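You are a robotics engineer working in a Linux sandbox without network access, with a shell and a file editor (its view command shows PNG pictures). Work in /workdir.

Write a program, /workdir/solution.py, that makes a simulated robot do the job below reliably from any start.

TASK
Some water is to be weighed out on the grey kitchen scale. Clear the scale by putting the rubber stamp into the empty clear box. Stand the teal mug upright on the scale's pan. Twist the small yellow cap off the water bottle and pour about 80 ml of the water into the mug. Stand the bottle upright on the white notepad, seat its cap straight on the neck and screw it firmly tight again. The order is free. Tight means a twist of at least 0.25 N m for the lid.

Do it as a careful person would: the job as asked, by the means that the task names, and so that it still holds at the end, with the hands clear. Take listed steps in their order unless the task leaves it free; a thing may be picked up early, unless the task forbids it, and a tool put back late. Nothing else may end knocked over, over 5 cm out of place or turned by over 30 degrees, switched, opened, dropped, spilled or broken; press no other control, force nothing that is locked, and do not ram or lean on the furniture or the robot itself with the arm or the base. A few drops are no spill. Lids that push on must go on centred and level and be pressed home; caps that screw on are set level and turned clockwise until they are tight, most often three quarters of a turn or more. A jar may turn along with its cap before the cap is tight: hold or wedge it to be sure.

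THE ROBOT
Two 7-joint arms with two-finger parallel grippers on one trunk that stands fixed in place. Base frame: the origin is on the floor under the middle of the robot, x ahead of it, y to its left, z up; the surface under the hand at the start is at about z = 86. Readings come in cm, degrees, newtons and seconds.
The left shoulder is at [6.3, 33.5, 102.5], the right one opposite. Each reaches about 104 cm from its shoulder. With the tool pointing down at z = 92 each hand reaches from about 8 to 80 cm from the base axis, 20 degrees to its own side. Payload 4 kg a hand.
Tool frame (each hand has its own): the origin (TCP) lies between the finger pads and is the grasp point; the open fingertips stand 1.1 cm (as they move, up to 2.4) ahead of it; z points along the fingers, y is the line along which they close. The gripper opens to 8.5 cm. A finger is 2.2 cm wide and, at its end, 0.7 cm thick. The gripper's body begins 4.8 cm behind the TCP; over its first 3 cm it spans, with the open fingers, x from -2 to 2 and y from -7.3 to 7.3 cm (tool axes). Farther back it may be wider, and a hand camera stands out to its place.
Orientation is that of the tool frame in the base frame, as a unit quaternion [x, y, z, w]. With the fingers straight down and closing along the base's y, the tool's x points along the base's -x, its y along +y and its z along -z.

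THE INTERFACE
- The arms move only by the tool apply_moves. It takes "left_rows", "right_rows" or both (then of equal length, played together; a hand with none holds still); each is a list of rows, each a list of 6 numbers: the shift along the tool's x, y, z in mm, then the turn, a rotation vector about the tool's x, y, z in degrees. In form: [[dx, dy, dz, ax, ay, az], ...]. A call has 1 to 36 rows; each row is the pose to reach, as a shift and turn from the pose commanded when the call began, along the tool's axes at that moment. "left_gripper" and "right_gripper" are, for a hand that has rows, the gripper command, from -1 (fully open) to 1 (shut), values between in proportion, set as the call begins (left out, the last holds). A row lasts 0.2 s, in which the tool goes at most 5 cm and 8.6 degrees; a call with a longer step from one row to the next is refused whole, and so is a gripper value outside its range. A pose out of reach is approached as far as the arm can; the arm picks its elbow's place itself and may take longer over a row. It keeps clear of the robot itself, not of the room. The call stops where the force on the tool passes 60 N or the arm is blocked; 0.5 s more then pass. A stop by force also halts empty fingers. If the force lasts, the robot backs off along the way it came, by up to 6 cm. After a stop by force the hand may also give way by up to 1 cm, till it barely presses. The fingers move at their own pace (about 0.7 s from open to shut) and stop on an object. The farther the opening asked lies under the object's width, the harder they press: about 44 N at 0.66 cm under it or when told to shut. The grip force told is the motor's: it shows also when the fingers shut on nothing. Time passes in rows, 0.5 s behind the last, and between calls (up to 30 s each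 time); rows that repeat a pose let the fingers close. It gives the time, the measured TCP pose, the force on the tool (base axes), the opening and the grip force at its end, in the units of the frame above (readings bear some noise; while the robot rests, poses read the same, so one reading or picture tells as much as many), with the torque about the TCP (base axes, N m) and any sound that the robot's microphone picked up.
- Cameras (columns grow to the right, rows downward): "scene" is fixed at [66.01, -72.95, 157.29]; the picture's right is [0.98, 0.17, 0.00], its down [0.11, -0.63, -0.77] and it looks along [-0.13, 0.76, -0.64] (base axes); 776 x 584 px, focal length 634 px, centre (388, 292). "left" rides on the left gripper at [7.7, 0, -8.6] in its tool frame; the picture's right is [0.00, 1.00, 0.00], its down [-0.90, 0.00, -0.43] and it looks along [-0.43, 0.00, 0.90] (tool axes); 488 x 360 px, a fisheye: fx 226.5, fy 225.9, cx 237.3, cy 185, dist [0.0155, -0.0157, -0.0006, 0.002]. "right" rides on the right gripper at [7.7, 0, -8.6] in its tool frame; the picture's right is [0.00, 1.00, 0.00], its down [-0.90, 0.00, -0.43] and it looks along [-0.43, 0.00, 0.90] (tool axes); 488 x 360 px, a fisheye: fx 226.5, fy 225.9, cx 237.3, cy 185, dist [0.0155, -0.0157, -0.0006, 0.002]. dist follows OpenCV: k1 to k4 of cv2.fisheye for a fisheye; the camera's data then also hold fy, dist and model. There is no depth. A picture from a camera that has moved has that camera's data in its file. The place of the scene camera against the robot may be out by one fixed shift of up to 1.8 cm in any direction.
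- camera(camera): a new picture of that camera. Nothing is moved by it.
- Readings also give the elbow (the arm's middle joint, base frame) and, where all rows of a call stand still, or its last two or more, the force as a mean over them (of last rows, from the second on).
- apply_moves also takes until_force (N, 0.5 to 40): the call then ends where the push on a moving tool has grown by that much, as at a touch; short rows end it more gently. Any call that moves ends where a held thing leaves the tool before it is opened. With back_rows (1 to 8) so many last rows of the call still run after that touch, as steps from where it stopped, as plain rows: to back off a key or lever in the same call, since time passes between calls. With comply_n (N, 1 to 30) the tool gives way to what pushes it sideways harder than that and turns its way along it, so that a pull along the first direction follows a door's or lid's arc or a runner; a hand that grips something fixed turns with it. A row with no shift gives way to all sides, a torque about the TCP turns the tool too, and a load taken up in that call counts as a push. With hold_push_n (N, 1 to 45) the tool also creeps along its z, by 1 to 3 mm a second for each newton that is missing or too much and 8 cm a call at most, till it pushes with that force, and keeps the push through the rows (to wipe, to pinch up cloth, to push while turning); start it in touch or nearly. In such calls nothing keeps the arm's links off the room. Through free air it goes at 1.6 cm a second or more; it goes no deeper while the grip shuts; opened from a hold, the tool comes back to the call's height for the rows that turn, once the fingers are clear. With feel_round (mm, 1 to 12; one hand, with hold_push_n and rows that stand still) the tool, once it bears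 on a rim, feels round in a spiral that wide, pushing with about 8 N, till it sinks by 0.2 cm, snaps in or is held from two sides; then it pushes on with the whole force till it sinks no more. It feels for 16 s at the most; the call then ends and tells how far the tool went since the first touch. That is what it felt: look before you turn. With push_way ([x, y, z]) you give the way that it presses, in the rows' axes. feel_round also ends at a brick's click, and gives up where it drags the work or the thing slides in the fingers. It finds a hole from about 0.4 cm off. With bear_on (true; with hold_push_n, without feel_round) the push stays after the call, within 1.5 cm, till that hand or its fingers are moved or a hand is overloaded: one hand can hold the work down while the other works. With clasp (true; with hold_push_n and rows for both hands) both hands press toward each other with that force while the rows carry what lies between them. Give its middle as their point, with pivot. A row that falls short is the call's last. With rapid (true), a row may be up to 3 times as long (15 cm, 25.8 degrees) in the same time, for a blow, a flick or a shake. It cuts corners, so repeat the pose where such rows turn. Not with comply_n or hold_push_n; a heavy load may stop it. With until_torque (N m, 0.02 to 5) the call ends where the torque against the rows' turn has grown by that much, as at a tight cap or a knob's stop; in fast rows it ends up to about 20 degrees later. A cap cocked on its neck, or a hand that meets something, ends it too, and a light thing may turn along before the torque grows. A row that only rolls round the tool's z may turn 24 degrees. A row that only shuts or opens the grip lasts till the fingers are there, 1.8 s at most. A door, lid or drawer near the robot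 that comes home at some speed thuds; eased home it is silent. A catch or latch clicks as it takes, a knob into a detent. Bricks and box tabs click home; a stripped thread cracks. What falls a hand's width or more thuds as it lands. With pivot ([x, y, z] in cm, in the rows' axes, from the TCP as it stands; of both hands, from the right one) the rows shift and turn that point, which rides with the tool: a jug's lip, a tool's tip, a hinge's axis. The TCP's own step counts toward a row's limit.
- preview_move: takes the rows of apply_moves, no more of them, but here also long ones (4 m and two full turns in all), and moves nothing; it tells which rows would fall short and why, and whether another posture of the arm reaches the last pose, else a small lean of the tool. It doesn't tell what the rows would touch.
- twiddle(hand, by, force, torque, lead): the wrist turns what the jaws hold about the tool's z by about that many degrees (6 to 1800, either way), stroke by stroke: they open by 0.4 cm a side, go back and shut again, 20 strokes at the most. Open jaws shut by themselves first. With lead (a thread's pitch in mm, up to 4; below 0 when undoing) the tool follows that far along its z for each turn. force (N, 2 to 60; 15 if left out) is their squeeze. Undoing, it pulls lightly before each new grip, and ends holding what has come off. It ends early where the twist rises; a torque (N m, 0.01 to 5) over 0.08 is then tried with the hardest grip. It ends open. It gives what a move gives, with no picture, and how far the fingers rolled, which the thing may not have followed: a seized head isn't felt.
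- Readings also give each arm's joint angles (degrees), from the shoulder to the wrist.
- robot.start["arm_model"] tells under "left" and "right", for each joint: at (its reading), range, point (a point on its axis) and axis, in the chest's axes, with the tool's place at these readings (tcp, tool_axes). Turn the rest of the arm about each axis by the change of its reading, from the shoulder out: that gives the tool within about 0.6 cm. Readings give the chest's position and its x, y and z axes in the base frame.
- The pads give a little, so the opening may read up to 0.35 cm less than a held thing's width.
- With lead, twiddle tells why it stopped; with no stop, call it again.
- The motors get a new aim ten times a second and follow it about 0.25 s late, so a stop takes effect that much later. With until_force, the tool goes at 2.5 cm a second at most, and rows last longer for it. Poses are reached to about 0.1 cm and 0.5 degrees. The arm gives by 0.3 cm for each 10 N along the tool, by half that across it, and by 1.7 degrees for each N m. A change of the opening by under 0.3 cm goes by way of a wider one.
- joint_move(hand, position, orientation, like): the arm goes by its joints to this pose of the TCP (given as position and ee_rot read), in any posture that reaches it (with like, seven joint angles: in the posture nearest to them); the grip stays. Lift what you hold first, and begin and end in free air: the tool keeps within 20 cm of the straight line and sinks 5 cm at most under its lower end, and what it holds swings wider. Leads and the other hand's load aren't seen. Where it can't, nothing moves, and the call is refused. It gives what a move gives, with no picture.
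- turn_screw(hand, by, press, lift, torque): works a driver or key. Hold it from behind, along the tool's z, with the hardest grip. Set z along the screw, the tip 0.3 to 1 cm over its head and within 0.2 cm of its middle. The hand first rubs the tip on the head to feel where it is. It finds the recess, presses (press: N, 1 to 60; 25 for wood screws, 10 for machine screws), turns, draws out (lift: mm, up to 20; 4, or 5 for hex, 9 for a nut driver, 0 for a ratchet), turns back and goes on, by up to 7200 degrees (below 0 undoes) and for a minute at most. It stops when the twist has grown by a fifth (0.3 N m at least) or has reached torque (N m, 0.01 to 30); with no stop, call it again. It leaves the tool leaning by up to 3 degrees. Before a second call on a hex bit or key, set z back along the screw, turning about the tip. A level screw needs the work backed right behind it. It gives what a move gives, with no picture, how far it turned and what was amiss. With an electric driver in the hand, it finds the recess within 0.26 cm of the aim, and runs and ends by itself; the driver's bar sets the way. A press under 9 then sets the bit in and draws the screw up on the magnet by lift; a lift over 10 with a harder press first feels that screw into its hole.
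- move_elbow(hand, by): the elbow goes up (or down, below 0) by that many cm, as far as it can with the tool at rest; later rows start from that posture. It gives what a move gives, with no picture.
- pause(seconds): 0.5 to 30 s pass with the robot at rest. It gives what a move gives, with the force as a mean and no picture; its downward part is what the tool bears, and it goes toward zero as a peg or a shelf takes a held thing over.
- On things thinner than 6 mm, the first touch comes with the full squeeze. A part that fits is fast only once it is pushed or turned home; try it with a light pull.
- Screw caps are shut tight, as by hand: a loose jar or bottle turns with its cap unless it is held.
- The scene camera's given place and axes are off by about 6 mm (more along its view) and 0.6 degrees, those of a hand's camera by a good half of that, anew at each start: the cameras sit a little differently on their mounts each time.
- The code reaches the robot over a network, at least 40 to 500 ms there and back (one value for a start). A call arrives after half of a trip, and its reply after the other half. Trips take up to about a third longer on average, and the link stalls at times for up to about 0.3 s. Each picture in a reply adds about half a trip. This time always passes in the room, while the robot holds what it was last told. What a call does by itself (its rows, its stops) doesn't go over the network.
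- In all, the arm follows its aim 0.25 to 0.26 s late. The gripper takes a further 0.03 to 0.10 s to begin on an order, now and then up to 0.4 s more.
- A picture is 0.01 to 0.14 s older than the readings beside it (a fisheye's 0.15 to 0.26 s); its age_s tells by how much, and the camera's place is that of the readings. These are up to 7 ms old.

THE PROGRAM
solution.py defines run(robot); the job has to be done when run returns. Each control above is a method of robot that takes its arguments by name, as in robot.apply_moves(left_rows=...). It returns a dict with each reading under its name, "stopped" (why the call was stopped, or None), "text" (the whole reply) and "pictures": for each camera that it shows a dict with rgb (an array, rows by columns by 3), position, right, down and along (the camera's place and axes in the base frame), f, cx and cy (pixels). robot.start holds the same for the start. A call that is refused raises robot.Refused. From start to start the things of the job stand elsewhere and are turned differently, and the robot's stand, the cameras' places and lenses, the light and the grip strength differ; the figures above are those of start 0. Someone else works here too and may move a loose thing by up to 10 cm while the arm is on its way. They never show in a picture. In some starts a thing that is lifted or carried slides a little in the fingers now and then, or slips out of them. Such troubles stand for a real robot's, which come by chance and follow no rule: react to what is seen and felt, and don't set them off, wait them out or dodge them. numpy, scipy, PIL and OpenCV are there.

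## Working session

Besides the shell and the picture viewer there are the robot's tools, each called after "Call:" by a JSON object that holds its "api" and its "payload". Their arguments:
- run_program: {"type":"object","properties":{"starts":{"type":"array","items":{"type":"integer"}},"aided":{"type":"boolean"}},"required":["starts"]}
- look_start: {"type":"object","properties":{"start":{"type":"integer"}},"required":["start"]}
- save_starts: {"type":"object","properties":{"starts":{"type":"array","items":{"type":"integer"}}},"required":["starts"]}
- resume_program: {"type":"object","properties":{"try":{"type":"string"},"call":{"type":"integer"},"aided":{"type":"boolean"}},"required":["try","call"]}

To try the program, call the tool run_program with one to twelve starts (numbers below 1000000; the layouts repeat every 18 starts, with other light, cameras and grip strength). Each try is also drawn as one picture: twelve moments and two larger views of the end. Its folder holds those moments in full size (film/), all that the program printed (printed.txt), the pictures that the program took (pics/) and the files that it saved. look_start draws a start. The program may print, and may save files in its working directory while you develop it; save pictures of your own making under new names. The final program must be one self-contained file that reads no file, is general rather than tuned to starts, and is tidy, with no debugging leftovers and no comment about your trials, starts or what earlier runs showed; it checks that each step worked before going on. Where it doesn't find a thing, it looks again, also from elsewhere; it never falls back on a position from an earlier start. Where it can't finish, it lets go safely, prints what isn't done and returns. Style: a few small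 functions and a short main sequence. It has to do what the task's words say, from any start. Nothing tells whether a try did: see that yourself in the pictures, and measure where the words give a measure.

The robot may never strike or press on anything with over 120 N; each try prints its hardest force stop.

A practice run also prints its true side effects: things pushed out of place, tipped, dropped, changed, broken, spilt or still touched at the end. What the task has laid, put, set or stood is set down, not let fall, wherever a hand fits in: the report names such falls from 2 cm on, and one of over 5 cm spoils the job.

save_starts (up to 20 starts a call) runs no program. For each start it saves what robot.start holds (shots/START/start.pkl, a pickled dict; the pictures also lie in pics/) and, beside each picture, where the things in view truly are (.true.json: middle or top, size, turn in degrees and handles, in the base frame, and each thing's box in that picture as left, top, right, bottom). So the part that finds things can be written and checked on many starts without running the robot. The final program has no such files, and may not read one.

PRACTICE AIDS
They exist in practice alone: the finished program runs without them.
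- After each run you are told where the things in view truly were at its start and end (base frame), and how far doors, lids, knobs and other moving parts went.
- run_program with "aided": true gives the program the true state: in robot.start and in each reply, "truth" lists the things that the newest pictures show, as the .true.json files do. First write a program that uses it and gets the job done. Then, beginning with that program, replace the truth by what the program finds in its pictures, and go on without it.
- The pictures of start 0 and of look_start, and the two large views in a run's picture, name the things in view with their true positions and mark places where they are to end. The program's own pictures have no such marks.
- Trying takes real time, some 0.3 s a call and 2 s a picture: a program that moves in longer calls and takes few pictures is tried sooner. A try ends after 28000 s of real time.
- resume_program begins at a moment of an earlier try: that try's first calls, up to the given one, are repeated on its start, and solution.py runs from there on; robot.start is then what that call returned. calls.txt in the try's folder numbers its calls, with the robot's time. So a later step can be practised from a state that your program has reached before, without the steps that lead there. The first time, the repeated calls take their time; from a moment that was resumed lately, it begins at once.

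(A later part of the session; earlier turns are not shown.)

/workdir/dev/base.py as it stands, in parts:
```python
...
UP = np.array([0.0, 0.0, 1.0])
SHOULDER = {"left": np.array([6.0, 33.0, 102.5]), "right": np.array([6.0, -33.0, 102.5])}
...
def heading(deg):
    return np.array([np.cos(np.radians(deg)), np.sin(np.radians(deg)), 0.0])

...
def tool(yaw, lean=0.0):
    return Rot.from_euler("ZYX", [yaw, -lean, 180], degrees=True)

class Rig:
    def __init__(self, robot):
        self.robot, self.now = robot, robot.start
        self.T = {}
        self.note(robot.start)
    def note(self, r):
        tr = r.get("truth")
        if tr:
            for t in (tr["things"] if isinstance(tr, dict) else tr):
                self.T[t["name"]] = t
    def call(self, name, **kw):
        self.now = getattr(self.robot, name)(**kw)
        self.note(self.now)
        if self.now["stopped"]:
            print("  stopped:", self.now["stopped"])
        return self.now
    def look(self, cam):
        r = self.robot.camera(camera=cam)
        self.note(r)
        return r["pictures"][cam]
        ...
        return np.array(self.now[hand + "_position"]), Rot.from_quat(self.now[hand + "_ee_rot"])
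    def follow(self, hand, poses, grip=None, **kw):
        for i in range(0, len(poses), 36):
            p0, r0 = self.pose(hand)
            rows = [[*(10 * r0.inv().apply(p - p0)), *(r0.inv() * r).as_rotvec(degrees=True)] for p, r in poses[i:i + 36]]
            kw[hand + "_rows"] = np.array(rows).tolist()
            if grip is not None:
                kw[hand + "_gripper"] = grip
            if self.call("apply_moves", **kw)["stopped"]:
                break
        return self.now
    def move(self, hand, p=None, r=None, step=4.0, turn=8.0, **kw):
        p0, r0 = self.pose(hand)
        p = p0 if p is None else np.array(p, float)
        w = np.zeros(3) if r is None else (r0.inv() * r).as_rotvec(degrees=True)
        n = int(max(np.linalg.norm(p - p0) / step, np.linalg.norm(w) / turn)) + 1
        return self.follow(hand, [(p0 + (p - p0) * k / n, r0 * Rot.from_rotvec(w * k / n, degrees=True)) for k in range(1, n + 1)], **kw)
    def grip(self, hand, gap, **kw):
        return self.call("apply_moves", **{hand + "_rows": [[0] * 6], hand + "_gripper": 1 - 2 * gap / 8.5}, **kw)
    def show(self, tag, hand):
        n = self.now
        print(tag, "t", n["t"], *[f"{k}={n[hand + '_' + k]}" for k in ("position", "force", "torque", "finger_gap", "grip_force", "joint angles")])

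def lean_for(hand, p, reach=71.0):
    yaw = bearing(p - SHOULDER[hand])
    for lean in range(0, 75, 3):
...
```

Call:
{"api": "run_program", "payload": {"starts": [13], "aided": true}}

```text
start 13: the program ran to its end; ended at 123 s after 72 calls; force stops 0; side effects: water is still touched; water/cap is still touched; picture: runs/002_start13/film.png
truly, at the start (base frame, cm): rubber stamp middle [61.9, -1.2, 91.7], turned -105.0 degrees; plastic box middle [73.6, -26.6, 89.3], turned -60.0 degrees; mug middle [43.1, 40.5, 90.7], turned -127.0 degrees; kitchen scale pan top [55.8, 1.0, 87.8], turned -90.0 degrees; water bottle middle [44.7, -34.5, 96.6], turned -154.0 degrees; notepad middle [46.9, -18.8, 86.4], turned 105.0 degrees; lid middle [44.7, -34.5, 107.0], turned -154.0 degrees; kitchen scale tare button middle [45.4, -4.5, 87.9], slid to -0.0 (shut 0.0, open 0.2); kitchen scale middle [54.0, 1.0, 86.9], turned -90.0 degrees
truly, at the end (base frame, cm): rubber stamp middle [73.6, -26.8, 90.3], turned -115.0 degrees; plastic box middle [73.6, -26.6, 89.3], turned -60.0 degrees; mug middle [54.2, 0.4, 92.5], turned -151.0 degrees; kitchen scale pan top [55.8, 1.0, 87.8], turned -90.0 degrees; water bottle middle [34.5, 1.1, 96.7], turned -109.0 degrees; notepad middle [46.9, -18.8, 86.4], turned 105.0 degrees; lid middle [34.6, 1.1, 111.8], turned -129.0 degrees; kitchen scale tare button middle [45.4, -4.5, 87.9], slid to -0.0 (shut 0.0, open 0.2); kitchen scale middle [54.0, 1.0, 86.9], turned -90.0 degrees
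truly, parts that move: kitchen scale tare button slides from 0 (shut) to 2 (open) mm: -0 at the start, -0 to -0 on the way, -0 at the end; print key slides from 0 (shut) to 2 (open) mm: -0 at the start, -0 to -0 on the way, -0 at the end; spray trigger turns from 0 (shut) to 17 (open) degrees: -0 at the start, -0 to -0 on the way, -0 at the end; stapler arm turns from 0 (shut) to 9 (open) degrees: -0 at the start, -0 to -0 on the way, -0 at the end
.2, 17.4, 6.6], 'yaw': -60.0, 'tilt': 0, 'foot_top_z': [86.0, 92.6]}, 'mug': {'name': 'mug', 'centre': [54.2, 0.4, 92.5], 'size': [11.6, 7.8, 9.5], 'yaw': -151.0, 'tilt': 0, 'foot_top_z': [87.8, 97.3], 'handles': [[49.5, -2.2, 93.3]]}, 'kitchen scale pan': {'name': 'kitchen scale pan', 'top': [55.8, 1.0, 87.8], 'size': [14.6, 14.0], 'yaw': -90.0}, 'water bottle': {'name': 'water bottle', 'centre': [34.5, 1.1, 96.7], 'size': [6.4, 6.4, 21.3], 'yaw': -109.0, 'tilt': 0, 'foot_top_z': [86.0, 107.3]}, 'notepad': {'name': 'notepad', 'centre': [46.9, -18.8, 86.4], 'size': [14.8, 21.0, 0.8], 'yaw': 105.0, 'tilt': 0, 'foot_top_z': [86.0, 86.8]}, 'lid': {'name': 'lid', 'centre': [34.6, 1.1, 111.8], 'size': [3.2, 3.2, 1.3], 'yaw': -129.0, 'tilt': 0, 'foot_top_z': [111.2, 112.5]}, 'kitchen scale tare button': {'name': 'kitchen scale tare button', 'centre': [45.4, -4.5, 87.9], 'handles': [[45.4, -4.5, 88.1]], 'moves': 'slides', 'axis': [0.0, 0.0, -1.0], 'now': -0.0, 'shut_open': [0.0, 0.2]}, 'kitchen scale': {'name': 'kitchen scale', 'centre': [54.0, 1.0, 86.9], 'size': [17.0, 22.0, 1.8], 'yaw': -90.0, 'tilt': 0, 'foot_top_z': [86.0, 87.8]}, 'print key': {'name': 'print key', 'centre': [88.2, 32.2, 94.6], 'handles': [[88.2, 32.2, 94.7]], 'moves': 'slides', 'axis': [0.0, 0.0, -1.0], 'now': -0.0, 'shut_open': [0.0, 0.2]}, 'spray trigger': {'name':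 'spray trigger', 'centre': [102.0, -31.3, 106.0], 'handles': [[102.0, -30.7, 104.9]], 'moves': 'turns', 'axis': [-1.0, 0.0, 0.0], 'pivot': [102.0, -31.8, 108.8], 'now': -0.0, 'shut_open': [0.0, 17.0]}, 'spray head': {'name': 'spray head', 'centre': [102.0, -33.7, 98.8], 'size': [8.8, 3.5, 23.5], 'yaw': -90.0, 'tilt': 0, 'foot_top_z': [87.1, 110.6]}, 'spray bottle': {'name': 'spray bottle', 'centre': [102.0, -35.0, 95.9], 'size': [7.6, 7.4, 19.8], 'yaw': -90.0, 'tilt': 0, 'foot_top_z': [86.0, 105.8]}, 'ink pad': {'name': 'ink pad', 'centre': [59.0, 59.0, 86.6], 'size': [10.0, 7.0, 1.2], 'yaw': -94.0, 'tilt': 0, 'foot_top_z': [86.0, 87.2]}, 'pen pot': {'name': 'pen pot', 'centre': [74.5, 46.0, 90.9], 'size': [8.0, 8.0, 9.8], 'yaw': -90.0, 'tilt': 0, 'foot_top_z': [86.0, 95.8]}, 'stapler arm': {'name': 'stapler arm', 'centre': [60.2, 78.0, 90.1], 'handles': [[56.2, 79.0, 91.6]], 'moves': 'turns', 'axis': [-0.26, -0.97, 0.0], 'pivot': [65.7, 76.5, 88.4], 'now': -0.0, 'shut_open': [0.0, 9.0]}, 'stapler': {'name': 'stapler', 'centre': [60.0, 78.0, 87.6], 'size': [15.0, 3.8, 3.2], 'yaw': -15.0, 'tilt': 0, 'foot_top_z': [86.0, 89.2]}}
```

```bash
cd /workdir; ls runs runs/002_start13 runs/002_start13/pics | head -80; cut -c1-700 runs/002_start13/printed.txt; cat runs/002_start13/calls.txt | cut -c1-120
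```

```text
runs:
002_start13

runs/002_start13:
calls.txt
film
film.png
pics
printed.txt
solution.py

runs/002_start13/pics:
000_left.json
000_left.png
000_right.json
000_right.png
000_scene.json
000_scene.png
007_left.json
007_left.png
008_right.json
008_right.png
009_scene.json
009_scene.png
012_left.json
012_left.png
015_left.json
015_left.png
017_left.json
017_left.png
020_left.json
020_left.png
023_left.json
023_left.png
029_left.json
029_left.png
032_left.json
032_left.png
034_left.json
034_left.png
036_left.json
036_left.png
040_left.json
040_left.png
044_left.json
044_left.png
049_left.json
049_left.png
053_right.json
053_right.png
055_right.json
055_right.png
056_scene.json
056_scene.png
058_right.json
058_right.png
060_right.json
060_right.png
063_right.json
063_right.png
070_right.json
070_right.png
072_left.json
072_left.png
073_scene.json
073_scene.png
075_left.json
075_left.png
077_left.json
077_left.png
078_right.json
078_right.png
081_left.json
081_left.png
082_right.json
082_right.png
084_left.json
084_left.png
085_right.json
085_right.png
<class 'list'> [{'name': 'rubber stamp', 'centre': [61.9, -1.2, 91.7], 'size': [6.2, 3.2, 7.8], 'yaw': -105.0, 'tilt': 0, 'foot_top_z': [87.8, 95.6], 'handles': [[61.9, -1.2, 93.9]]}, {'name': 'plastic box', 'centre': [73.6, -26.6, 89.3], 'size': [13.2, 17.4, 6.6], 'yaw': -60.0, 'tilt': 0, 'foot_top_z': [86.0, 92.6]}, {'name': 'mug', 'centre': [43.1, 40.5, 90.7], 'size': [11.6, 7.8, 9.5], 'yaw': -127.0, 'tilt': 0, 'foot_top_z': [86.0, 95.5], 'handles': [[39.9, 36.2, 91.5]]}, {'name': 'kitchen scale pan', 'top': [55.8, 1.0, 87.8], 'size': [14.6, 14.0], 'yaw': -90.0}, {'name': 'water bottle', 'centre': [44.7, -34.5, 96.6], 'size': [6.4, 6.4, 21.3], 'yaw': -154.0, 'tilt': 0, 'foot_top_z': [86.0
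t: 6.1
left_position: [50.05, 22.12, 125.03]
left_ee_rot: [0.985, -0.001, 0.173, -0.002]
left_force: [0.8, 0.0, 0.2]
left_torque: [0.02, -0.02, -0.01]
left_finger_gap: 8.54
left_grip_force: 0.1
left_joint angles: [33.8, 7.3, 19.6, 64.6, 2.7, 89.4, -14.1]
left_elbow: [10.7, 30.59, 143.96]
right_position: [33.92, -16.22, 118.41]
right_ee_rot: [0.0, 1.0, 0.0, 0.0]
right_force: [-0.6, 0.9, -0.1]
right_torque: [0.02, -0.02, -0.04]
right_finger_gap: 8.51
right_grip_force: 0.0
right_joint angles: [33.4, 2.0, 2.8, 79.2, -0.1, 98.8, 149.4]
right_elbow: [7.36, -32.64, 144.73]
left joints allow a turn about the tool's z of: [190.0, -160.0]
chest position: [-0.02, -0.01, 102.49]
chest axes: [[1.0, 0.0, 0.0001], [0.0, 1.0, 0.0], [-0.0001, 0.0, 1.0]] ['stopped', 'text', 't', 'left_position', 'left_ee_rot', 'left_force', 'left_torque', 'left_finger_gap', 'left_grip_force', 'left_joint angles', 'left_elbow', 'right_position', 'right_ee_rot', 'right_force', 'right_torque', 'right_finger_gap', 'right_grip_force', 'right_joint angles', 'right_elbow', "left joints allow a turn about the tool's z of", 'chest position', 'chest axes', 'truth', 'pictures']
r t 12.3 position=[49.93, -22.04, 125.03] force=[0.3, -0.1, 0.4] torque=[-0.02, -0.02, 0.02] finger_gap=8.51 grip_force=0.1 joint angles=[34.7, 6.8, 20.6, 65.3, 2.5, 88.7, -14.5]
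lean 48
stamp t 22.3 position=[61.78, -1.17, 93.93] force=[0.1, 0.1, 0.0] torque=[0.01, 0.02, 0.0] finger_gap=2.99 grip_force=44.2 joint angles=[29.2, 31.4, -2.9, 107.8, -8.6, -7.2, 9.8]
over box t 26.4 position=[73.9, -26.65, 102.44] force=[-0.3, -0.3, -0.4] torque=[-0.01, 0.02, -0.01] finger_gap=2.99 grip_force=45.4 joint angles=[43.3, 58.7, 8.2, 33.5, -9.7, 40.3, 3.9]
  stopped: stopped in row 9 (left hand): the force on the tool changed by as much as was asked; the commanded pose now lies on the row's line, as far along as the tool got
t: 30.8
left_position: [73.55, -26.72, 92.54]
left_ee_rot: [0.854, -0.323, 0.381, 0.143]
left_force: [0.6, -0.5, 0.6]
left_torque: [0.0, 0.01, -0.03]
left_finger_gap: 2.99
left_grip_force: 44.4
left_joint angles: [43.5, 61.7, 6.2, 45.2, -9.9, 25.4, 5.5]
left_elbow: [33.38, 7.83, 122.4]
right_position: [42.34, -39.99, 125.24]
right_ee_rot: [0.985, 0.001, 0.173, 0.001]
right_force: [0.4, -0.1, 0.5]
right_torque: [-0.01, -0.01, 0.05]
right_finger_gap: 8.51
right_grip_force: 0.1
right_joint angles: [27.3, -6.6, 35.7, 76.9, 1.0, 88.8, 9.2]
right_elbow: [2.19, -35.69, 144.59]
left joints allow a turn about the tool's z of: [200.0, -210.0]
chest position: [-0.01, -0.01, 102.49]
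chest axes: [[1.0, 0.0, 0.0], [0.0, 1.0, 0.0], [0.0, 0.0, 1.0]]
stopped in row 9 (left hand): the force on the tool changed by as much as was asked; the commanded pose now lies on the row's line, as far along as the tool got
{'name': 'rubber stamp', 'centre': [73.6, -26.8, 90.3], 'size': [6.2, 3.2, 7.8], 'yaw': -115.0, 'tilt': 0, 'foot_top_z': [86.4, 94.2], 'handles': [[73.6, -26.8, 92.5]]}
{'name': 'mug', 'centre': [43.1, 40.5, 90.7], 'size': [11.6, 7.8, 9.5], 'yaw': -127.0, 'tilt': 0, 'foot_top_z': [86.0, 95.5], 'handles': [[39.9, 36.2, 91.5]]}
mug t 43.7 position=[42.34, 44.12, 94.62] force=[0.7, -0.3, 3.3] torque=[-0.19, 0.11, 0.01] finger_gap=0.65 grip_force=44.2 joint angles=[10.2, 18.0, 35.7, 107.9, -12.6, 58.2, 19.5]
{'name': 'mug', 'centre': [41.4, 39.8, 95.5], 'size': [11.6, 7.8, 9.5], 'yaw': -152.0, 'tilt': 3, 'foot_top_z': [90.5, 100.6], 'handles': [[36.7, 37.3, 96.1]]}
mug up t 48.0 position=[42.31, 44.11, 99.49] force=[0.6, -0.2, -3.6] torque=[0.13, 0.0, 0.02] finger_gap=0.65 grip_force=44.0 joint angles=[12.6, 13.7, 36.5, 103.1, -8.2, 65.5, 14.9]
  stopped: stopped in row 12 (left hand): the force on the tool changed by as much as was asked; the commanded pose now lies on the row's line, as far along as the tool got
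mug down t 56.2 position=[55.01, 4.6, 96.5] force=[0.8, -1.3, -1.4] torque=[0.03, 0.02, 0.02] finger_gap=0.65 grip_force=44.6 joint angles=[42.9, 39.9, 26.3, 66.6, -17.3, 77.4, -29.8]
{'name': 'mug', 'centre': [54.2, 0.4, 92.5], 'size': [11.6, 7.8, 9.5], 'yaw': -151.0, 'tilt': 0, 'foot_top_z': [87.8, 97.3], 'handles': [[49.5, -2.2, 93.3]]}
yaw 55
r above t 65.3 position=[37.82, -44.41, 116.95] force=[-0.2, 0.0, -1.0] torque=[0.03, 0.01, -0.02] finger_gap=8.51 grip_force=0.0 joint angles=[63.1, -69.0, 74.5, 110.0, -9.7, 59.8, 76.7]
r pre t 67.2 position=[37.61, -44.43, 97.04] force=[-0.1, -0.9, -0.4] torque=[0.05, 0.01, 0.06] finger_gap=8.51 grip_force=0.0 joint angles=[64.3, -87.3, 95.8, 119.4, 7.8, 51.0, 90.2]
bottle t 72.6 position=[44.66, -34.61, 96.96] force=[-0.9, -1.1, -0.3] torque=[0.01, -0.09, 0.04] finger_gap=6.02 grip_force=43.5 joint angles=[79.6, -86.7, 96.6, 129.0, 9.3, 26.3, 86.5]
t: 77.8
left_position: [41.95, 29.88, 121.8]
left_ee_rot: [0.966, -0.259, 0.001, -0.002]
left_force: [0.6, 0.3, 0.1]
left_mean force: [-0.01, 0.12, 0.04]
left_torque: [-0.01, -0.01, -0.02]
left_finger_gap: 3.48
left_grip_force: 0.1
left_joint angles: [23.5, 7.7, 23.1, 66.9, -3.0, 105.8, 28.7]
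left_elbow: [11.35, 31.31, 144.24]
right_position: [44.74, -34.34, 100.87]
right_ee_rot: [0.681, 0.352, 0.569, -0.298]
right_force: [0.3, -0.5, -4.4]
right_mean force: [-0.02, -0.03, -4.29]
right_torque: [-0.02, 0.01, 0.01]
right_finger_gap: 6.02
right_grip_force: 43.0
right_joint angles: [79.6, -81.7, 91.7, 128.8, 4.1, 27.1, 84.1]
right_elbow: [-0.22, -74.11, 109.03]
chest position: [0.0, -0.01, 102.49]
chest axes: [[1.0, 0.0, -0.0001], [0.0, 1.0, 0.0], [0.0001, 0.0, 1.0]]
spot t 81.5 position=[35.01, 0.96, 101.03] force=[0.2, 0.1, -4.5] torque=[0.02, 0.01, 0.01] finger_gap=6.02 grip_force=43.7 joint angles=[137.4, -80.9, 92.4, 127.7, 4.4, 15.5, 82.3]
  stopped: stopped in row 16 (right hand): the force on the tool changed by as much as was asked; the commanded pose now lies on the row's line, as far along as the tool got
down t 85.2 position=[34.53, 0.92, 96.96] force=[0.1, 0.3, -4.3] torque=[-0.02, 0.0, -0.03] finger_gap=6.02 grip_force=43.7 joint angles=[137.7, -85.9, 97.5, 129.0, 8.4, 13.2, 85.3]
{'name': 'water bottle', 'centre': [34.5, 1.1, 96.7], 'size': [6.4, 6.4, 21.3], 'yaw': -109.0, 'tilt': 0, 'foot_top_z': [86.0, 107.3]} {'name': 'lid', 'centre': [34.5, 1.1, 107.0], 'size': [3.2, 3.2, 1.3], 'yaw': -109.0, 'tilt': 0, 'foot_top_z': [106.4, 107.7]}
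{'name': 'water bottle', 'centre': [34.5, 1.1, 96.7], 'size': [6.4, 6.4, 21.3], 'yaw': -109.0, 'tilt': 0, 'foot_top_z': [86.0, 107.3]} {'name': 'lid', 'centre': [34.6, 1.1, 107.0], 'size': [3.2, 3.2, 1.3], 'yaw': -109.0, 'tilt': 0, 'foot_top_z': [106.3, 107.7]}
at cap t 92.5 position=[34.49, 0.94, 108.41] force=[-0.1, -0.3, -0.8] torque=[0.0, -0.02, 0.02] finger_gap=5.59 grip_force=0.1 joint angles=[52.4, 16.0, 5.9, 80.5, -1.6, 83.6, -6.6]
  stopped: it has come off its thread and is still held
t: 118.9
left_position: [34.56, 1.09, 109.3]
left_ee_rot: [0.499, 0.867, -0.002, -0.003]
left_force: [0.5, -0.2, -0.4]
left_torque: [0.0, 0.0, -0.01]
left_finger_gap: 3.18
left_grip_force: 44.6
left_joint angles: [64.8, 16.3, 23.9, 79.5, -6.9, 85.8, -161.5]
left_elbow: [11.67, 22.51, 142.62]
right_position: [34.53, 0.93, 96.95]
right_ee_rot: [0.492, 0.585, 0.415, -0.493]
right_force: [-0.5, 0.7, -1.7]
right_torque: [-0.01, -0.05, -0.01]
right_finger_gap: 6.02
right_grip_force: 43.2
right_joint angles: [137.8, -85.8, 97.5, 129.0, 8.4, 13.2, 85.2]
right_elbow: [38.1, -60.11, 106.42]
chest position: [-0.01, -0.01, 102.49]
chest axes: [[1.0, 0.0, 0.0], [0.0, 1.0, 0.0], [0.0, 0.0, 1.0]]
fingers rolled: -340.0
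strokes: 3
stopped: it has come off its thread and is still held
{'name': 'water bottle', 'centre': [34.5, 1.0, 96.7], 'size': [6.4, 6.4, 21.3], 'yaw': -109.0, 'tilt': 0, 'foot_top_z': [86.0, 107.3]} {'name': 'lid', 'centre': [34.6, 1.1, 107.7], 'size': [3.2, 3.2, 1.3], 'yaw': -129.0, 'tilt': 0, 'foot_top_z': [107.1, 108.4]}
lift t 121.9 position=[34.6, 1.15, 113.4] force=[0.1, -0.2, 0.0] torque=[0.02, 0.01, 0.0] finger_gap=3.18 grip_force=44.6 joint angles=[64.2, 16.2, 24.0, 72.2, -6.8, 93.2, -161.7]
{'rubber stamp': {'name': 'rubber stamp', 'centre': [73.6, -26.8, 90.3], 'size': [6.2, 3.2, 7.8], 'yaw': -115.0, 'tilt': 0, 'foot_top_z': [86.4, 94.2], 'handles': [[73.6, -26.8, 92.5]]}, 'plastic box': {'name': 'plastic box', 'centre': [73.6, -26.6, 89.3], 'size': [13.2, 17.4, 6.6], 'yaw': -60.0, 'tilt': 0, 'foot_top_z': [86.0, 92.6]}, 'mug': {'name': 'mug', 'centre': [54.2, 0.4, 92.5], 'size': [11.6, 7.8, 9.5], 'yaw': -151.0, 'tilt': 0, 'foot_top_z': [87.8, 97.3], 'handles': [[49.5, -2.2, 93.3]]}, 'kitchen scale pan': {'name': 'kitchen scale pan', 'top': [55.8, 1.0, 87.8], 'size': [14.6, 14.0], 'yaw': -90.0}, 'water bottle': {'name': 'water bottle', 'centre': [34.5, 1.1, 96.7], 'size': [6.4
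1 3.0 s apply_moves
2 6.1 s apply_moves
3 9.2 s apply_moves
4 12.3 s apply_moves
5 12.4 s camera
6 12.6 s camera
7 12.8 s camera
8 15.4 s apply_moves
9 17.6 s apply_moves
10 17.8 s camera
11 19.1 s apply_moves
12 19.3 s camera
13 20.6 s apply_moves
14 20.8 s camera
15 22.3 s apply_moves
16 24.0 s apply_moves
17 24.1 s camera
18 26.4 s apply_moves
19 26.5 s camera
20 28.3 s apply_moves
21 30.8 s apply_moves
22 32.1 s apply_moves
23 33.4 s apply_moves
24 33.6 s camera
25 38.9 s apply_moves
26 39.0 s camera
27 40.4 s apply_moves
28 40.5 s camera
29 42.2 s apply_moves
30 42.4 s camera
31 43.7 s apply_moves
32 45.1 s apply_moves
33 45.3 s camera
34 48.0 s pause
35 52.9 s apply_moves
36 53.0 s camera
37 56.2 s apply_moves
38 57.4 s apply_moves
39 59.5 s apply_moves
40 59.6 s camera
41 61.9 s apply_moves
42 65.3 s apply_moves
43 65.5 s camera
44 67.2 s apply_moves
45 67.3 s camera
46 67.6 s camera
47 69.1 s apply_moves
48 69.3 s camera
49 70.6 s apply_moves
50 70.8 s camera
51 72.6 s apply_moves
52 72.8 s camera
53 74.1 s apply_moves
54 77.8 s pause
55 81.5 s apply_moves
56 85.2 s apply_moves
57 85.3 s camera
58 88.5 s apply_moves
59 88.6 s camera
60 88.9 s camera
61 90.8 s apply_moves
62 90.9 s camera
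63 92.5 s apply_moves
64 92.7 s camera
65 92.9 s camera
66 118.9 s twiddle
67 119.1 s camera
68 119.3 s camera
69 121.9 s apply_moves
70 122.0 s camera
71 122.2 s camera
72 122.7 s camera
```

View /workdir/runs/002_start13/film.png

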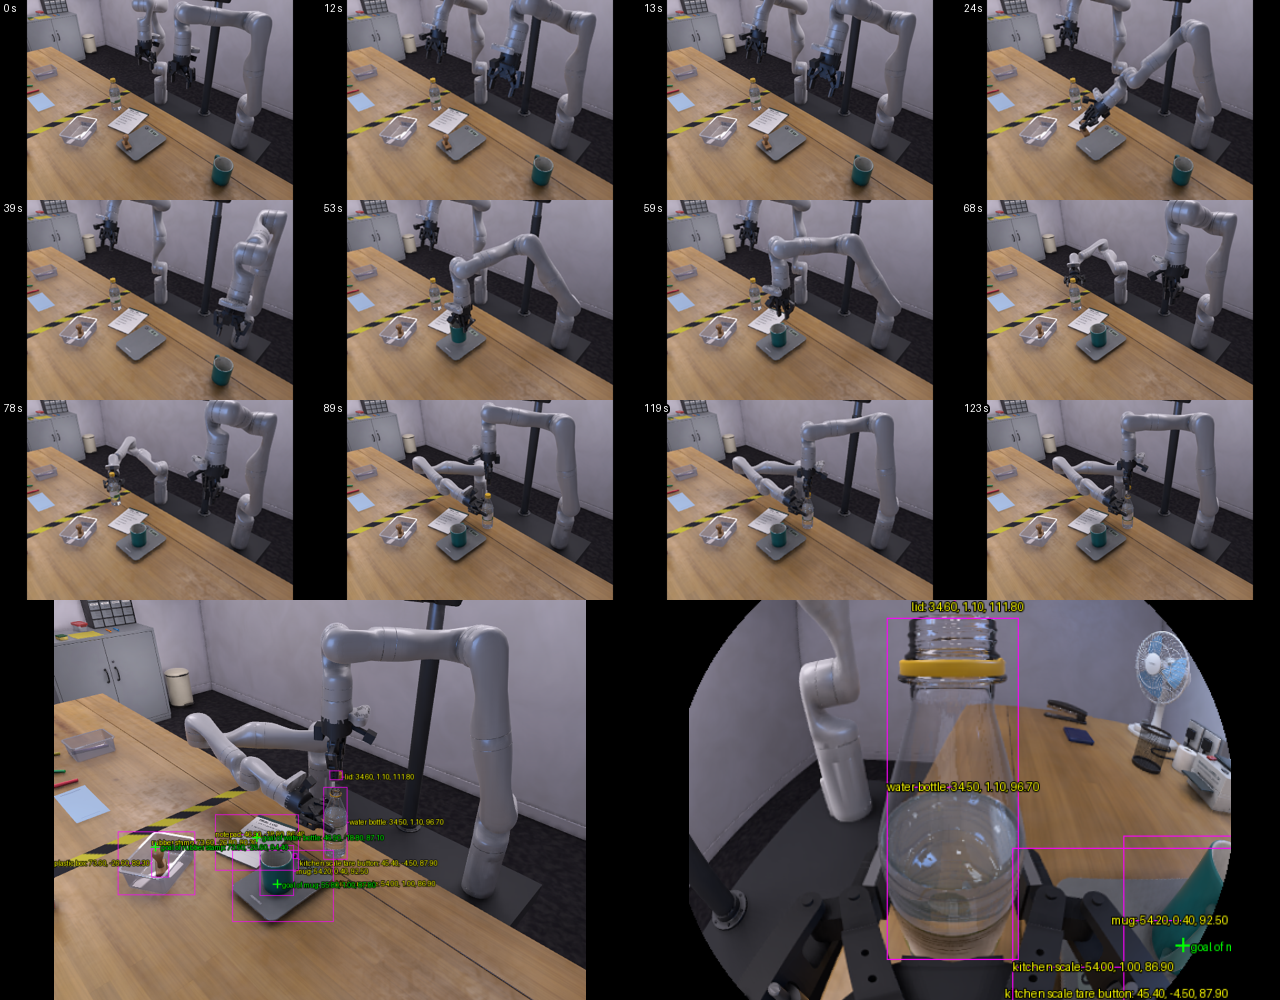

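```bash
cd /workdir && cat > dev/sheet.py <<'EOF'
import sys,glob,cv2,numpy as np,os
def sheet(ims,out,cols=4,size=(488,360)):
    ims=[cv2.resize(i,size,interpolation=cv2.INTER_AREA) if size else i for i in ims]
    while len(ims)%cols: ims.append(np.zeros_like(ims[0]))
    cv2.imwrite(out,np.vstack([np.hstack(ims[i:i+cols]) for i in range(0,len(ims),cols)]))
if __name__=='__main__':
    d=sys.argv[1]; a,b=int(sys.argv[2]),int(sys.argv[3]); cam=sys.argv[4] if len(sys.argv)>4 else ''
    st=int(sys.argv[5]) if len(sys.argv)>5 else 1
    fs=[f for f in sorted(glob.glob(glob.glob(f'/workdir/runs/{d}*')[0]+f'/pics/*{cam}.png'),key=lambda f:int(os.path.basename(f).split('_')[0])) if a<=int(os.path.basename(f).split('_')[0])<=b][::st]
    ims=[]
    for f in fs:
        im=cv2.resize(cv2.imread(f),(488,360)); cv2.putText(im,os.path.basename(f)[:-4],(3,15),0,.5,(0,255,255),1); ims.append(im)
    sheet(ims,'/workdir/pics/s.png'); print(len(ims))
EOF
python3 dev/sheet.py 002 7 49 t; cp pics/s.png pics/s1.png; python3 dev/sheet.py 002 53 99 t
```

```text
14
14
```

View /workdir/pics/s1.png

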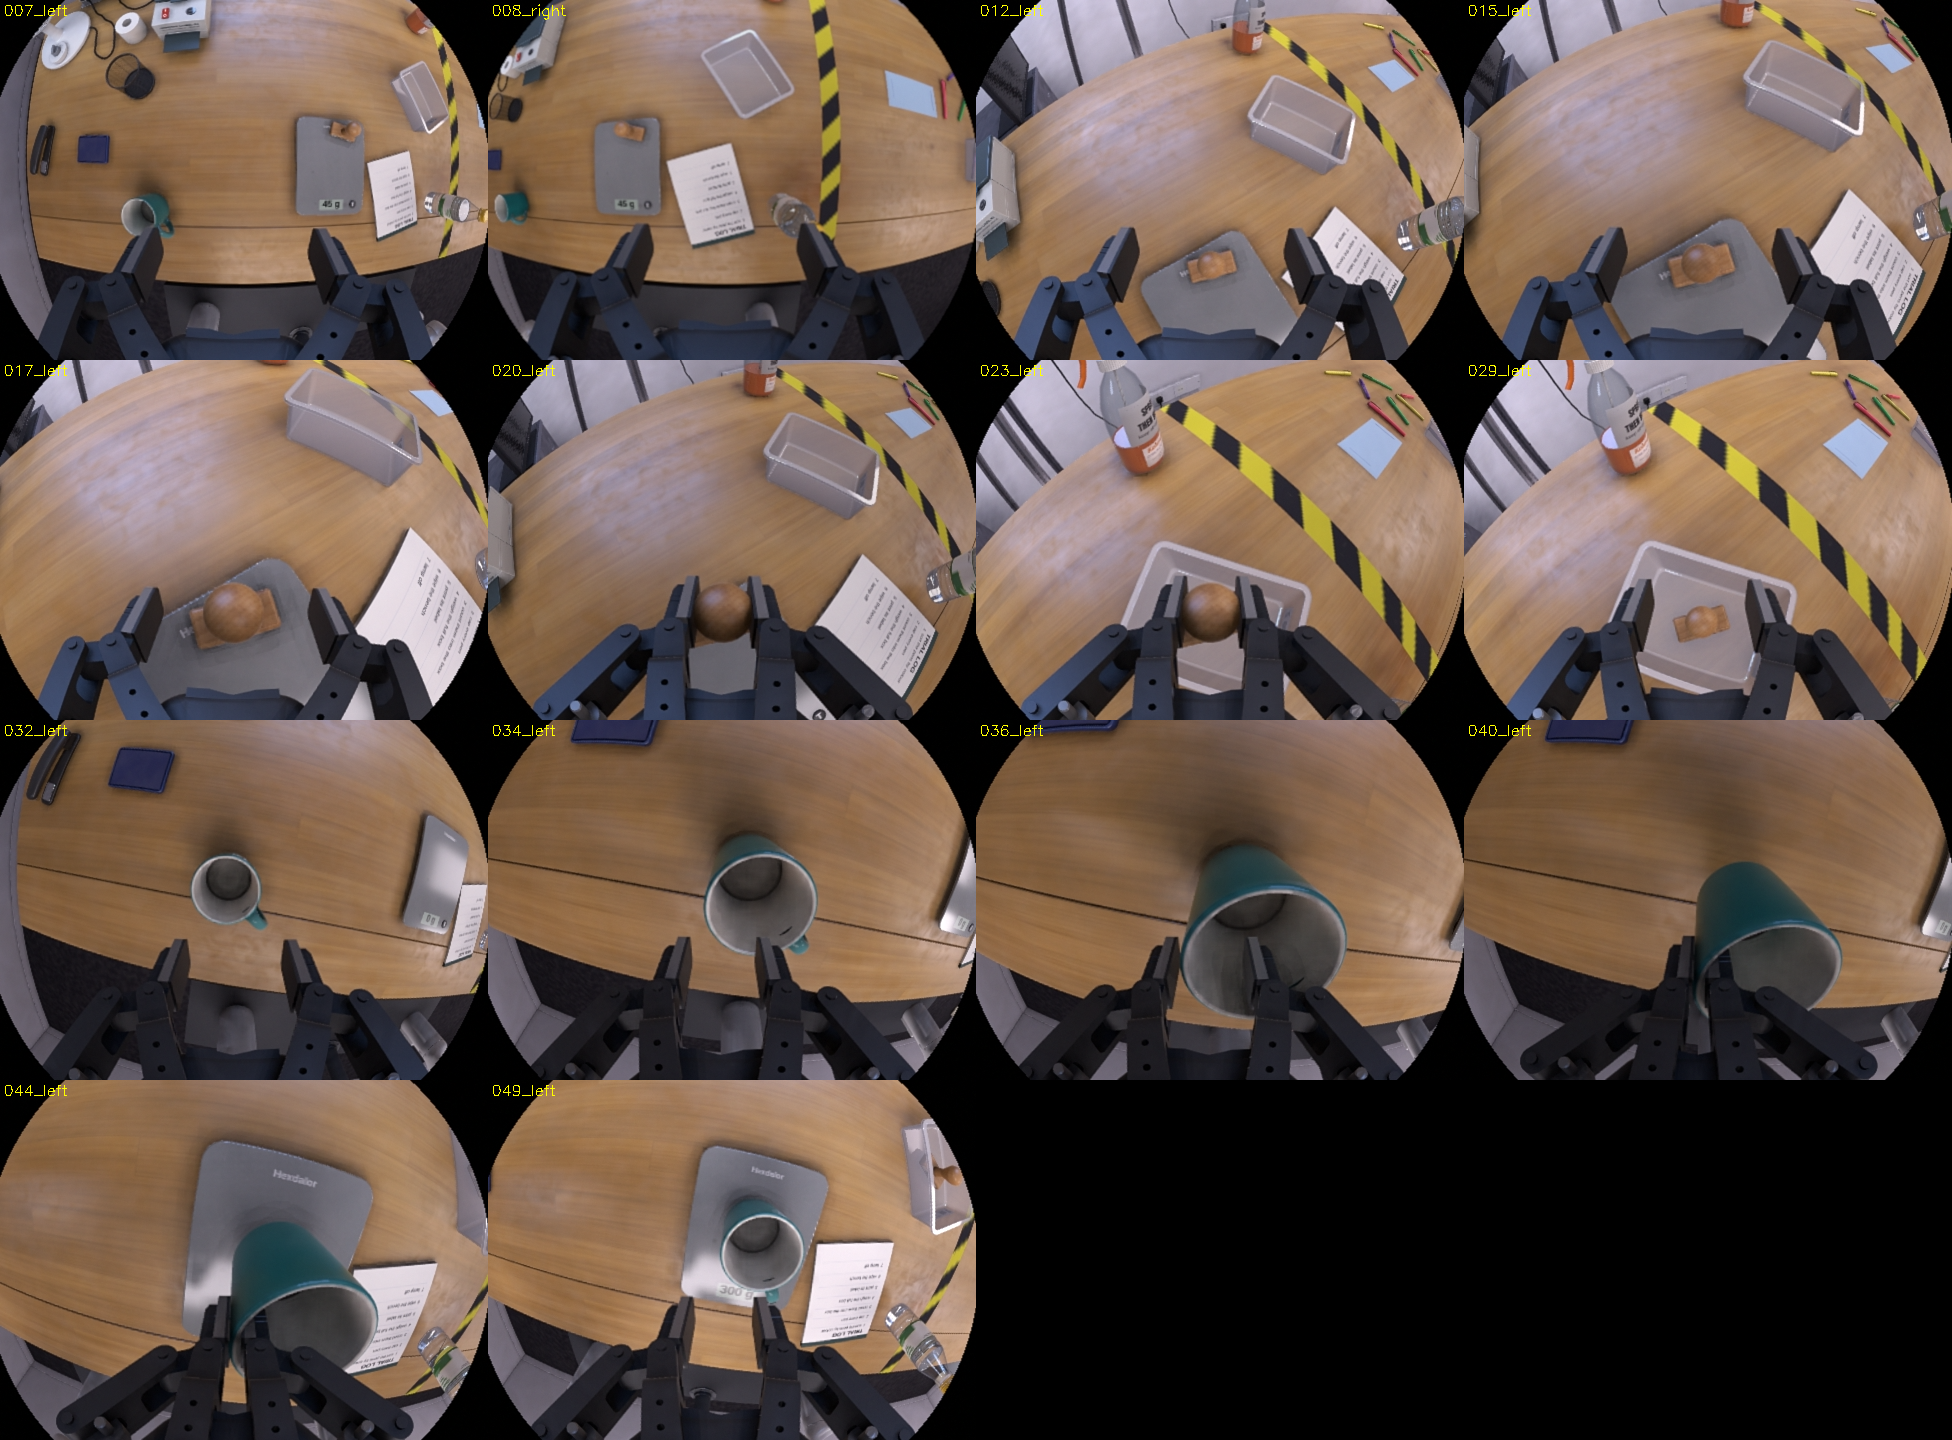

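View /workdir/pics/s.png

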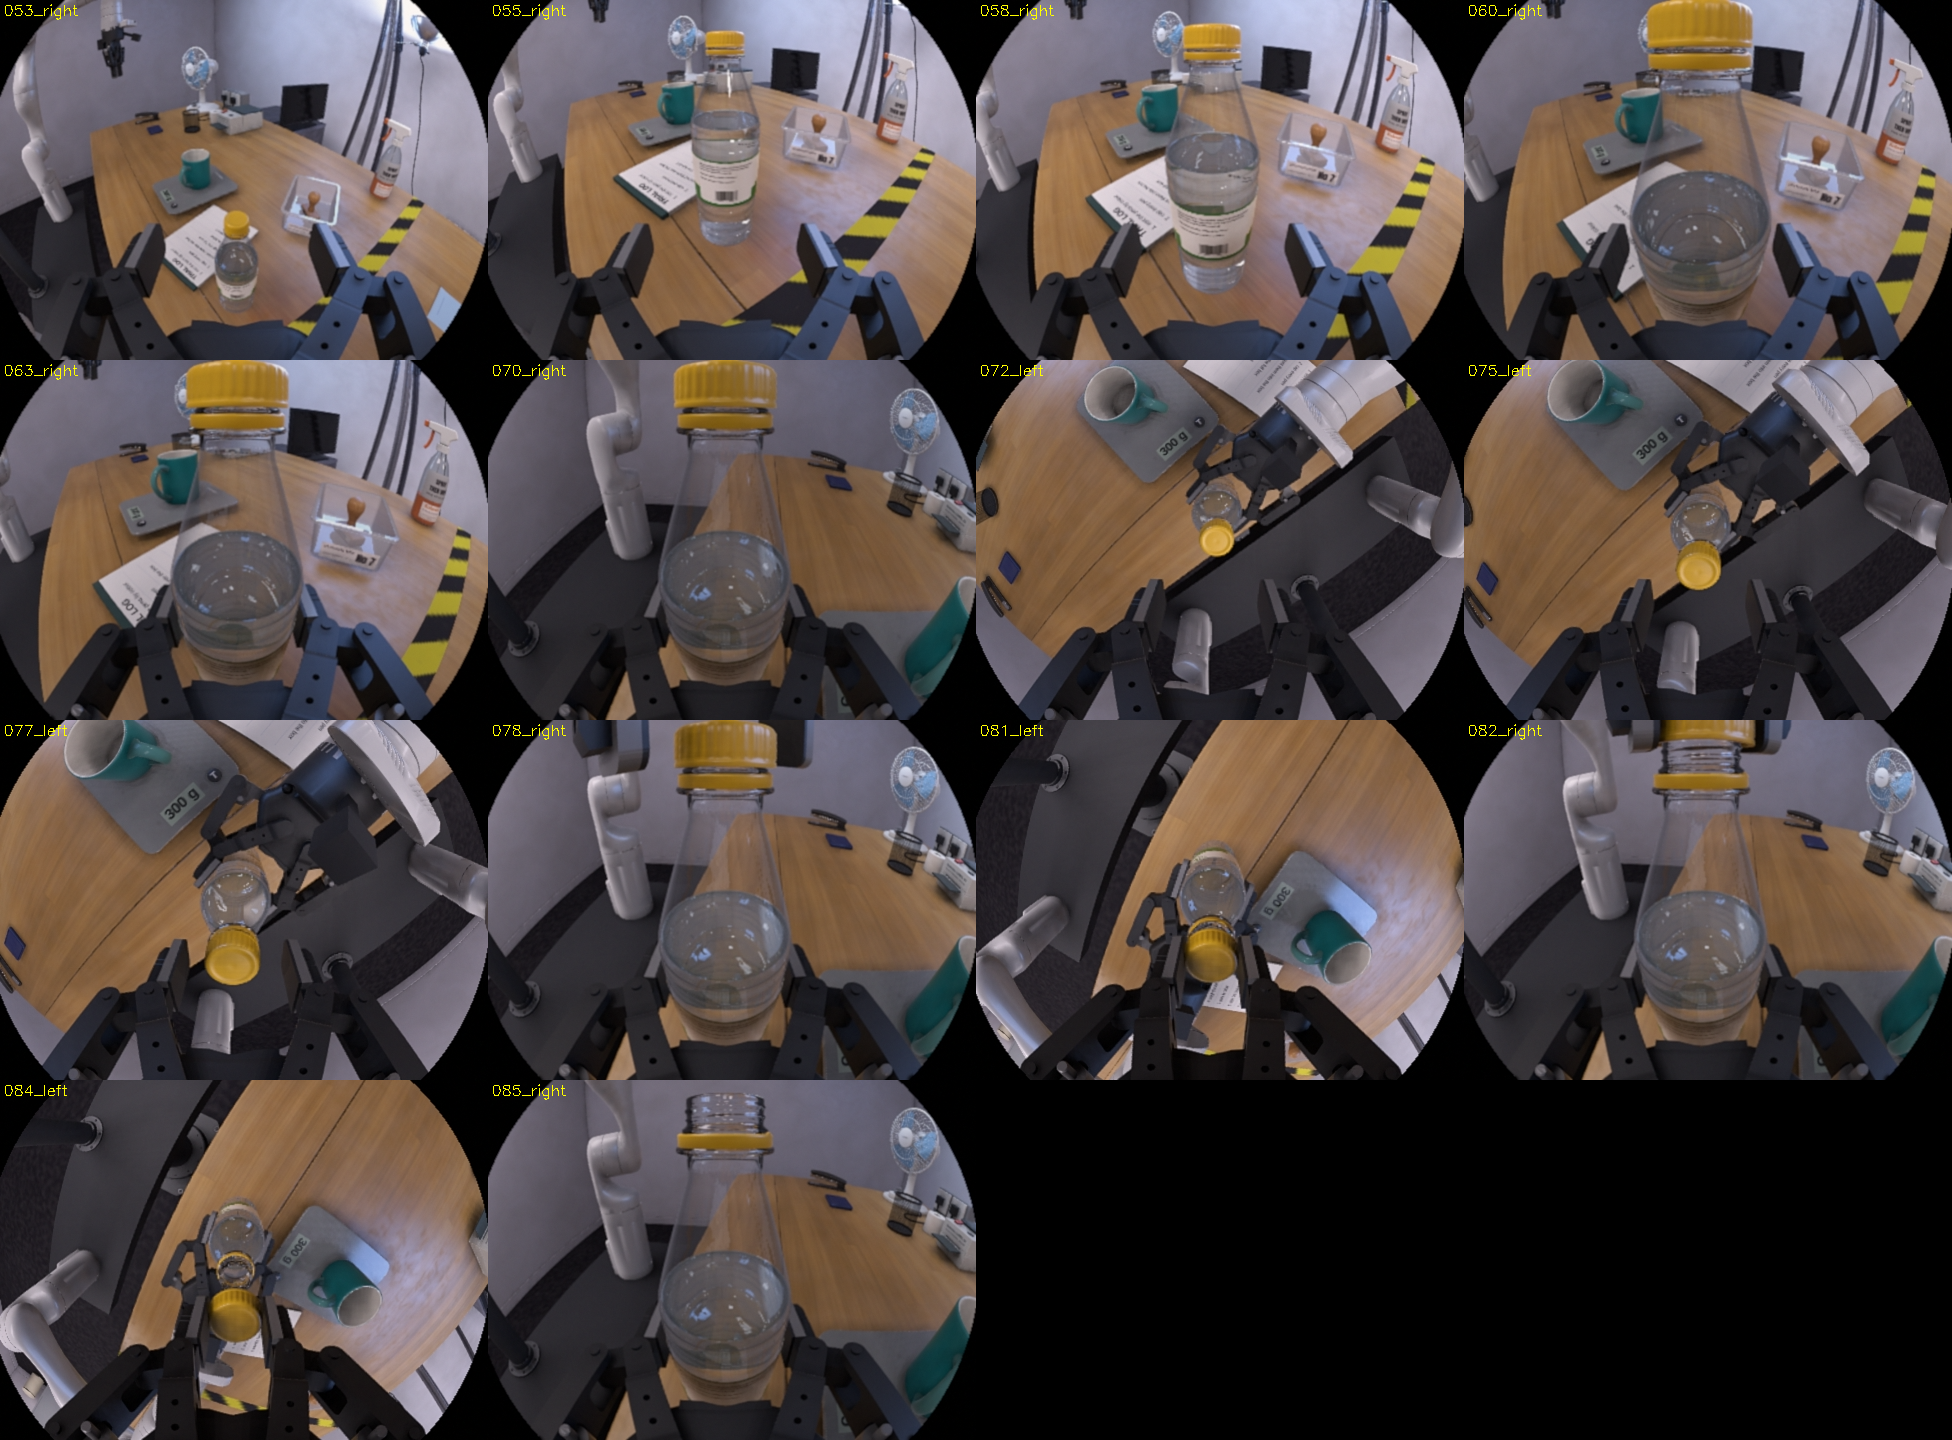

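```bash
cd /workdir && python3 - <<'EOF'
import re
s=open('dev/base.py').read()
a=s.index('    def follow'); b=s.index('    def grip')
s=s[:a]+'''    def follow(self, hand, poses, grip=None, **kw):
        for i in range(0, len(poses), 36):
            p0, r0 = self.aim[hand]
            part = poses[i:i + 36]
            rows = [[*(10 * r0.inv().apply(p - p0)), *(r0.inv() * r).as_rotvec(degrees=True)] for p, r in part]
            kw[hand + "_rows"] = np.array(rows).tolist()
            if grip is not None:
                kw[hand + "_gripper"] = grip
            self.call("apply_moves", **kw)
            if self.now["stopped"] or np.linalg.norm(self.pose(hand)[0] - part[-1][0]) > 0.6:
                self.aim[hand] = self.pose(hand)
                print("  resync", self.pose(hand)[0] - part[-1][0])
                break
            self.aim[hand] = part[-1]
        return self.now
    def sync(self, hand):
        self.aim[hand] = self.pose(hand)
    def move(self, hand, p=None, r=None, step=4.0, turn=8.0, **kw):
        p0, r0 = self.aim[hand]
        p = p0 if p is None else np.array(p, float)
        w = np.zeros(3) if r is None else (r0.inv() * r).as_rotvec(degrees=True)
        n = int(max(np.linalg.norm(p - p0) / step, np.linalg.norm(w) / turn)) + 1
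        return self.follow(hand, [(p0 + (p - p0) * k / n, r0 * Rot.from_rotvec(w * k / n, degrees=True)) for k in range(1, n + 1)], **kw)
'''+s[b:]
s=s.replace("        self.note(robot.start)\n","        self.note(robot.start)\n        self.aim = {h: self.pose(h) for h in SHOULDER}\n")
s=s.replace("    def show(","    def tail(self):\n        print('   >', ' | '.join(self.now['text'].split('chest axes')[1].split('\\n')[1:]))\n    def show(")
open('dev/base.py','w').write(s)
EOF
cat > dev/e2.py <<'EOF'

def run(robot):
    g = Rig(robot); T = g.T
    g.look("scene")
    p, R = g.pose("right"); home = p.copy(), R
    lip = R.inv().apply(np.array([34.5, 1.1, 107.3]) - p)
    lp, lR = g.pose("left")
    g.move("left", lp + [0, 10, 4], tool(40))
    g.move("left", [38, 14, 100], tool(-50, 25))
    g.look("left")
    mug = np.array([54.2, 0.4, 97.3]) - 1.9 * heading(-151)
    yaw = 45; d = heading(yaw + 90)
    def pose(th):
        r = Rot.from_rotvec(-th * heading(yaw), degrees=True) * tool(yaw, 80)
        back = np.interp(th, [0, 30, 60, 70, 90], [10, 5, 2.5, 2, 2])
        up = np.interp(th, [0, 30, 60, 70, 90], [15, 9, 4.5, 3.5, 3.2])
        return mug - back * d + up * UP - r.apply(lip), r
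    g.move("right", p + 5 * UP, step=1)
    g.move("right", p + [4, -10, 5], step=1.5)
    g.move("right", *pose(0), step=1.5, turn=4)
    g.call("pause", seconds=10); print(g.now["right_mean force"])
    g.follow("right", [pose(t) for t in np.arange(2, 57, 2)])
    g.look("scene"); g.look("right")
    for th in np.arange(58, 84, 1.0):
        g.follow("right", [pose(th - 0.5), pose(th)])
        g.look("left")
        g.call("pause", seconds=2); g.look("left")
        print(th, g.now["t"], g.now["right_mean force"], T["water bottle"]["tilt"], {k: v for k, v in T["mug"].items() if k not in ("name", "size", "handles")})
        if th % 4 == 0:
            g.look("right"); g.look("scene")
    g.show("r", "right")
    g.follow("right", [pose(t) for t in np.arange(81, -1, -3)])
    g.call("pause", seconds=10); print(g.now["right_mean force"])
    g.look("left")
    g.move("right", p + [4, -10, 5], R, step=1.5, turn=4)
    g.move("right", p + 5 * UP, step=1)
    g.move("right", p, step=0.5); g.show("r", "right")
    g.move("left", lp + [0, 10, 4], tool(40))
    g.move("left", lp, lR, step=1); g.show("l", "left")
    g.move("left", lp - 3 * UP, lR, step=1); g.show("l", "left")
    g.look("left"); g.look("right")
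    print(T["water bottle"], T["lid"])
EOF
cat dev/base.py dev/e2.py > solution.py
```

```text
(no output)
```

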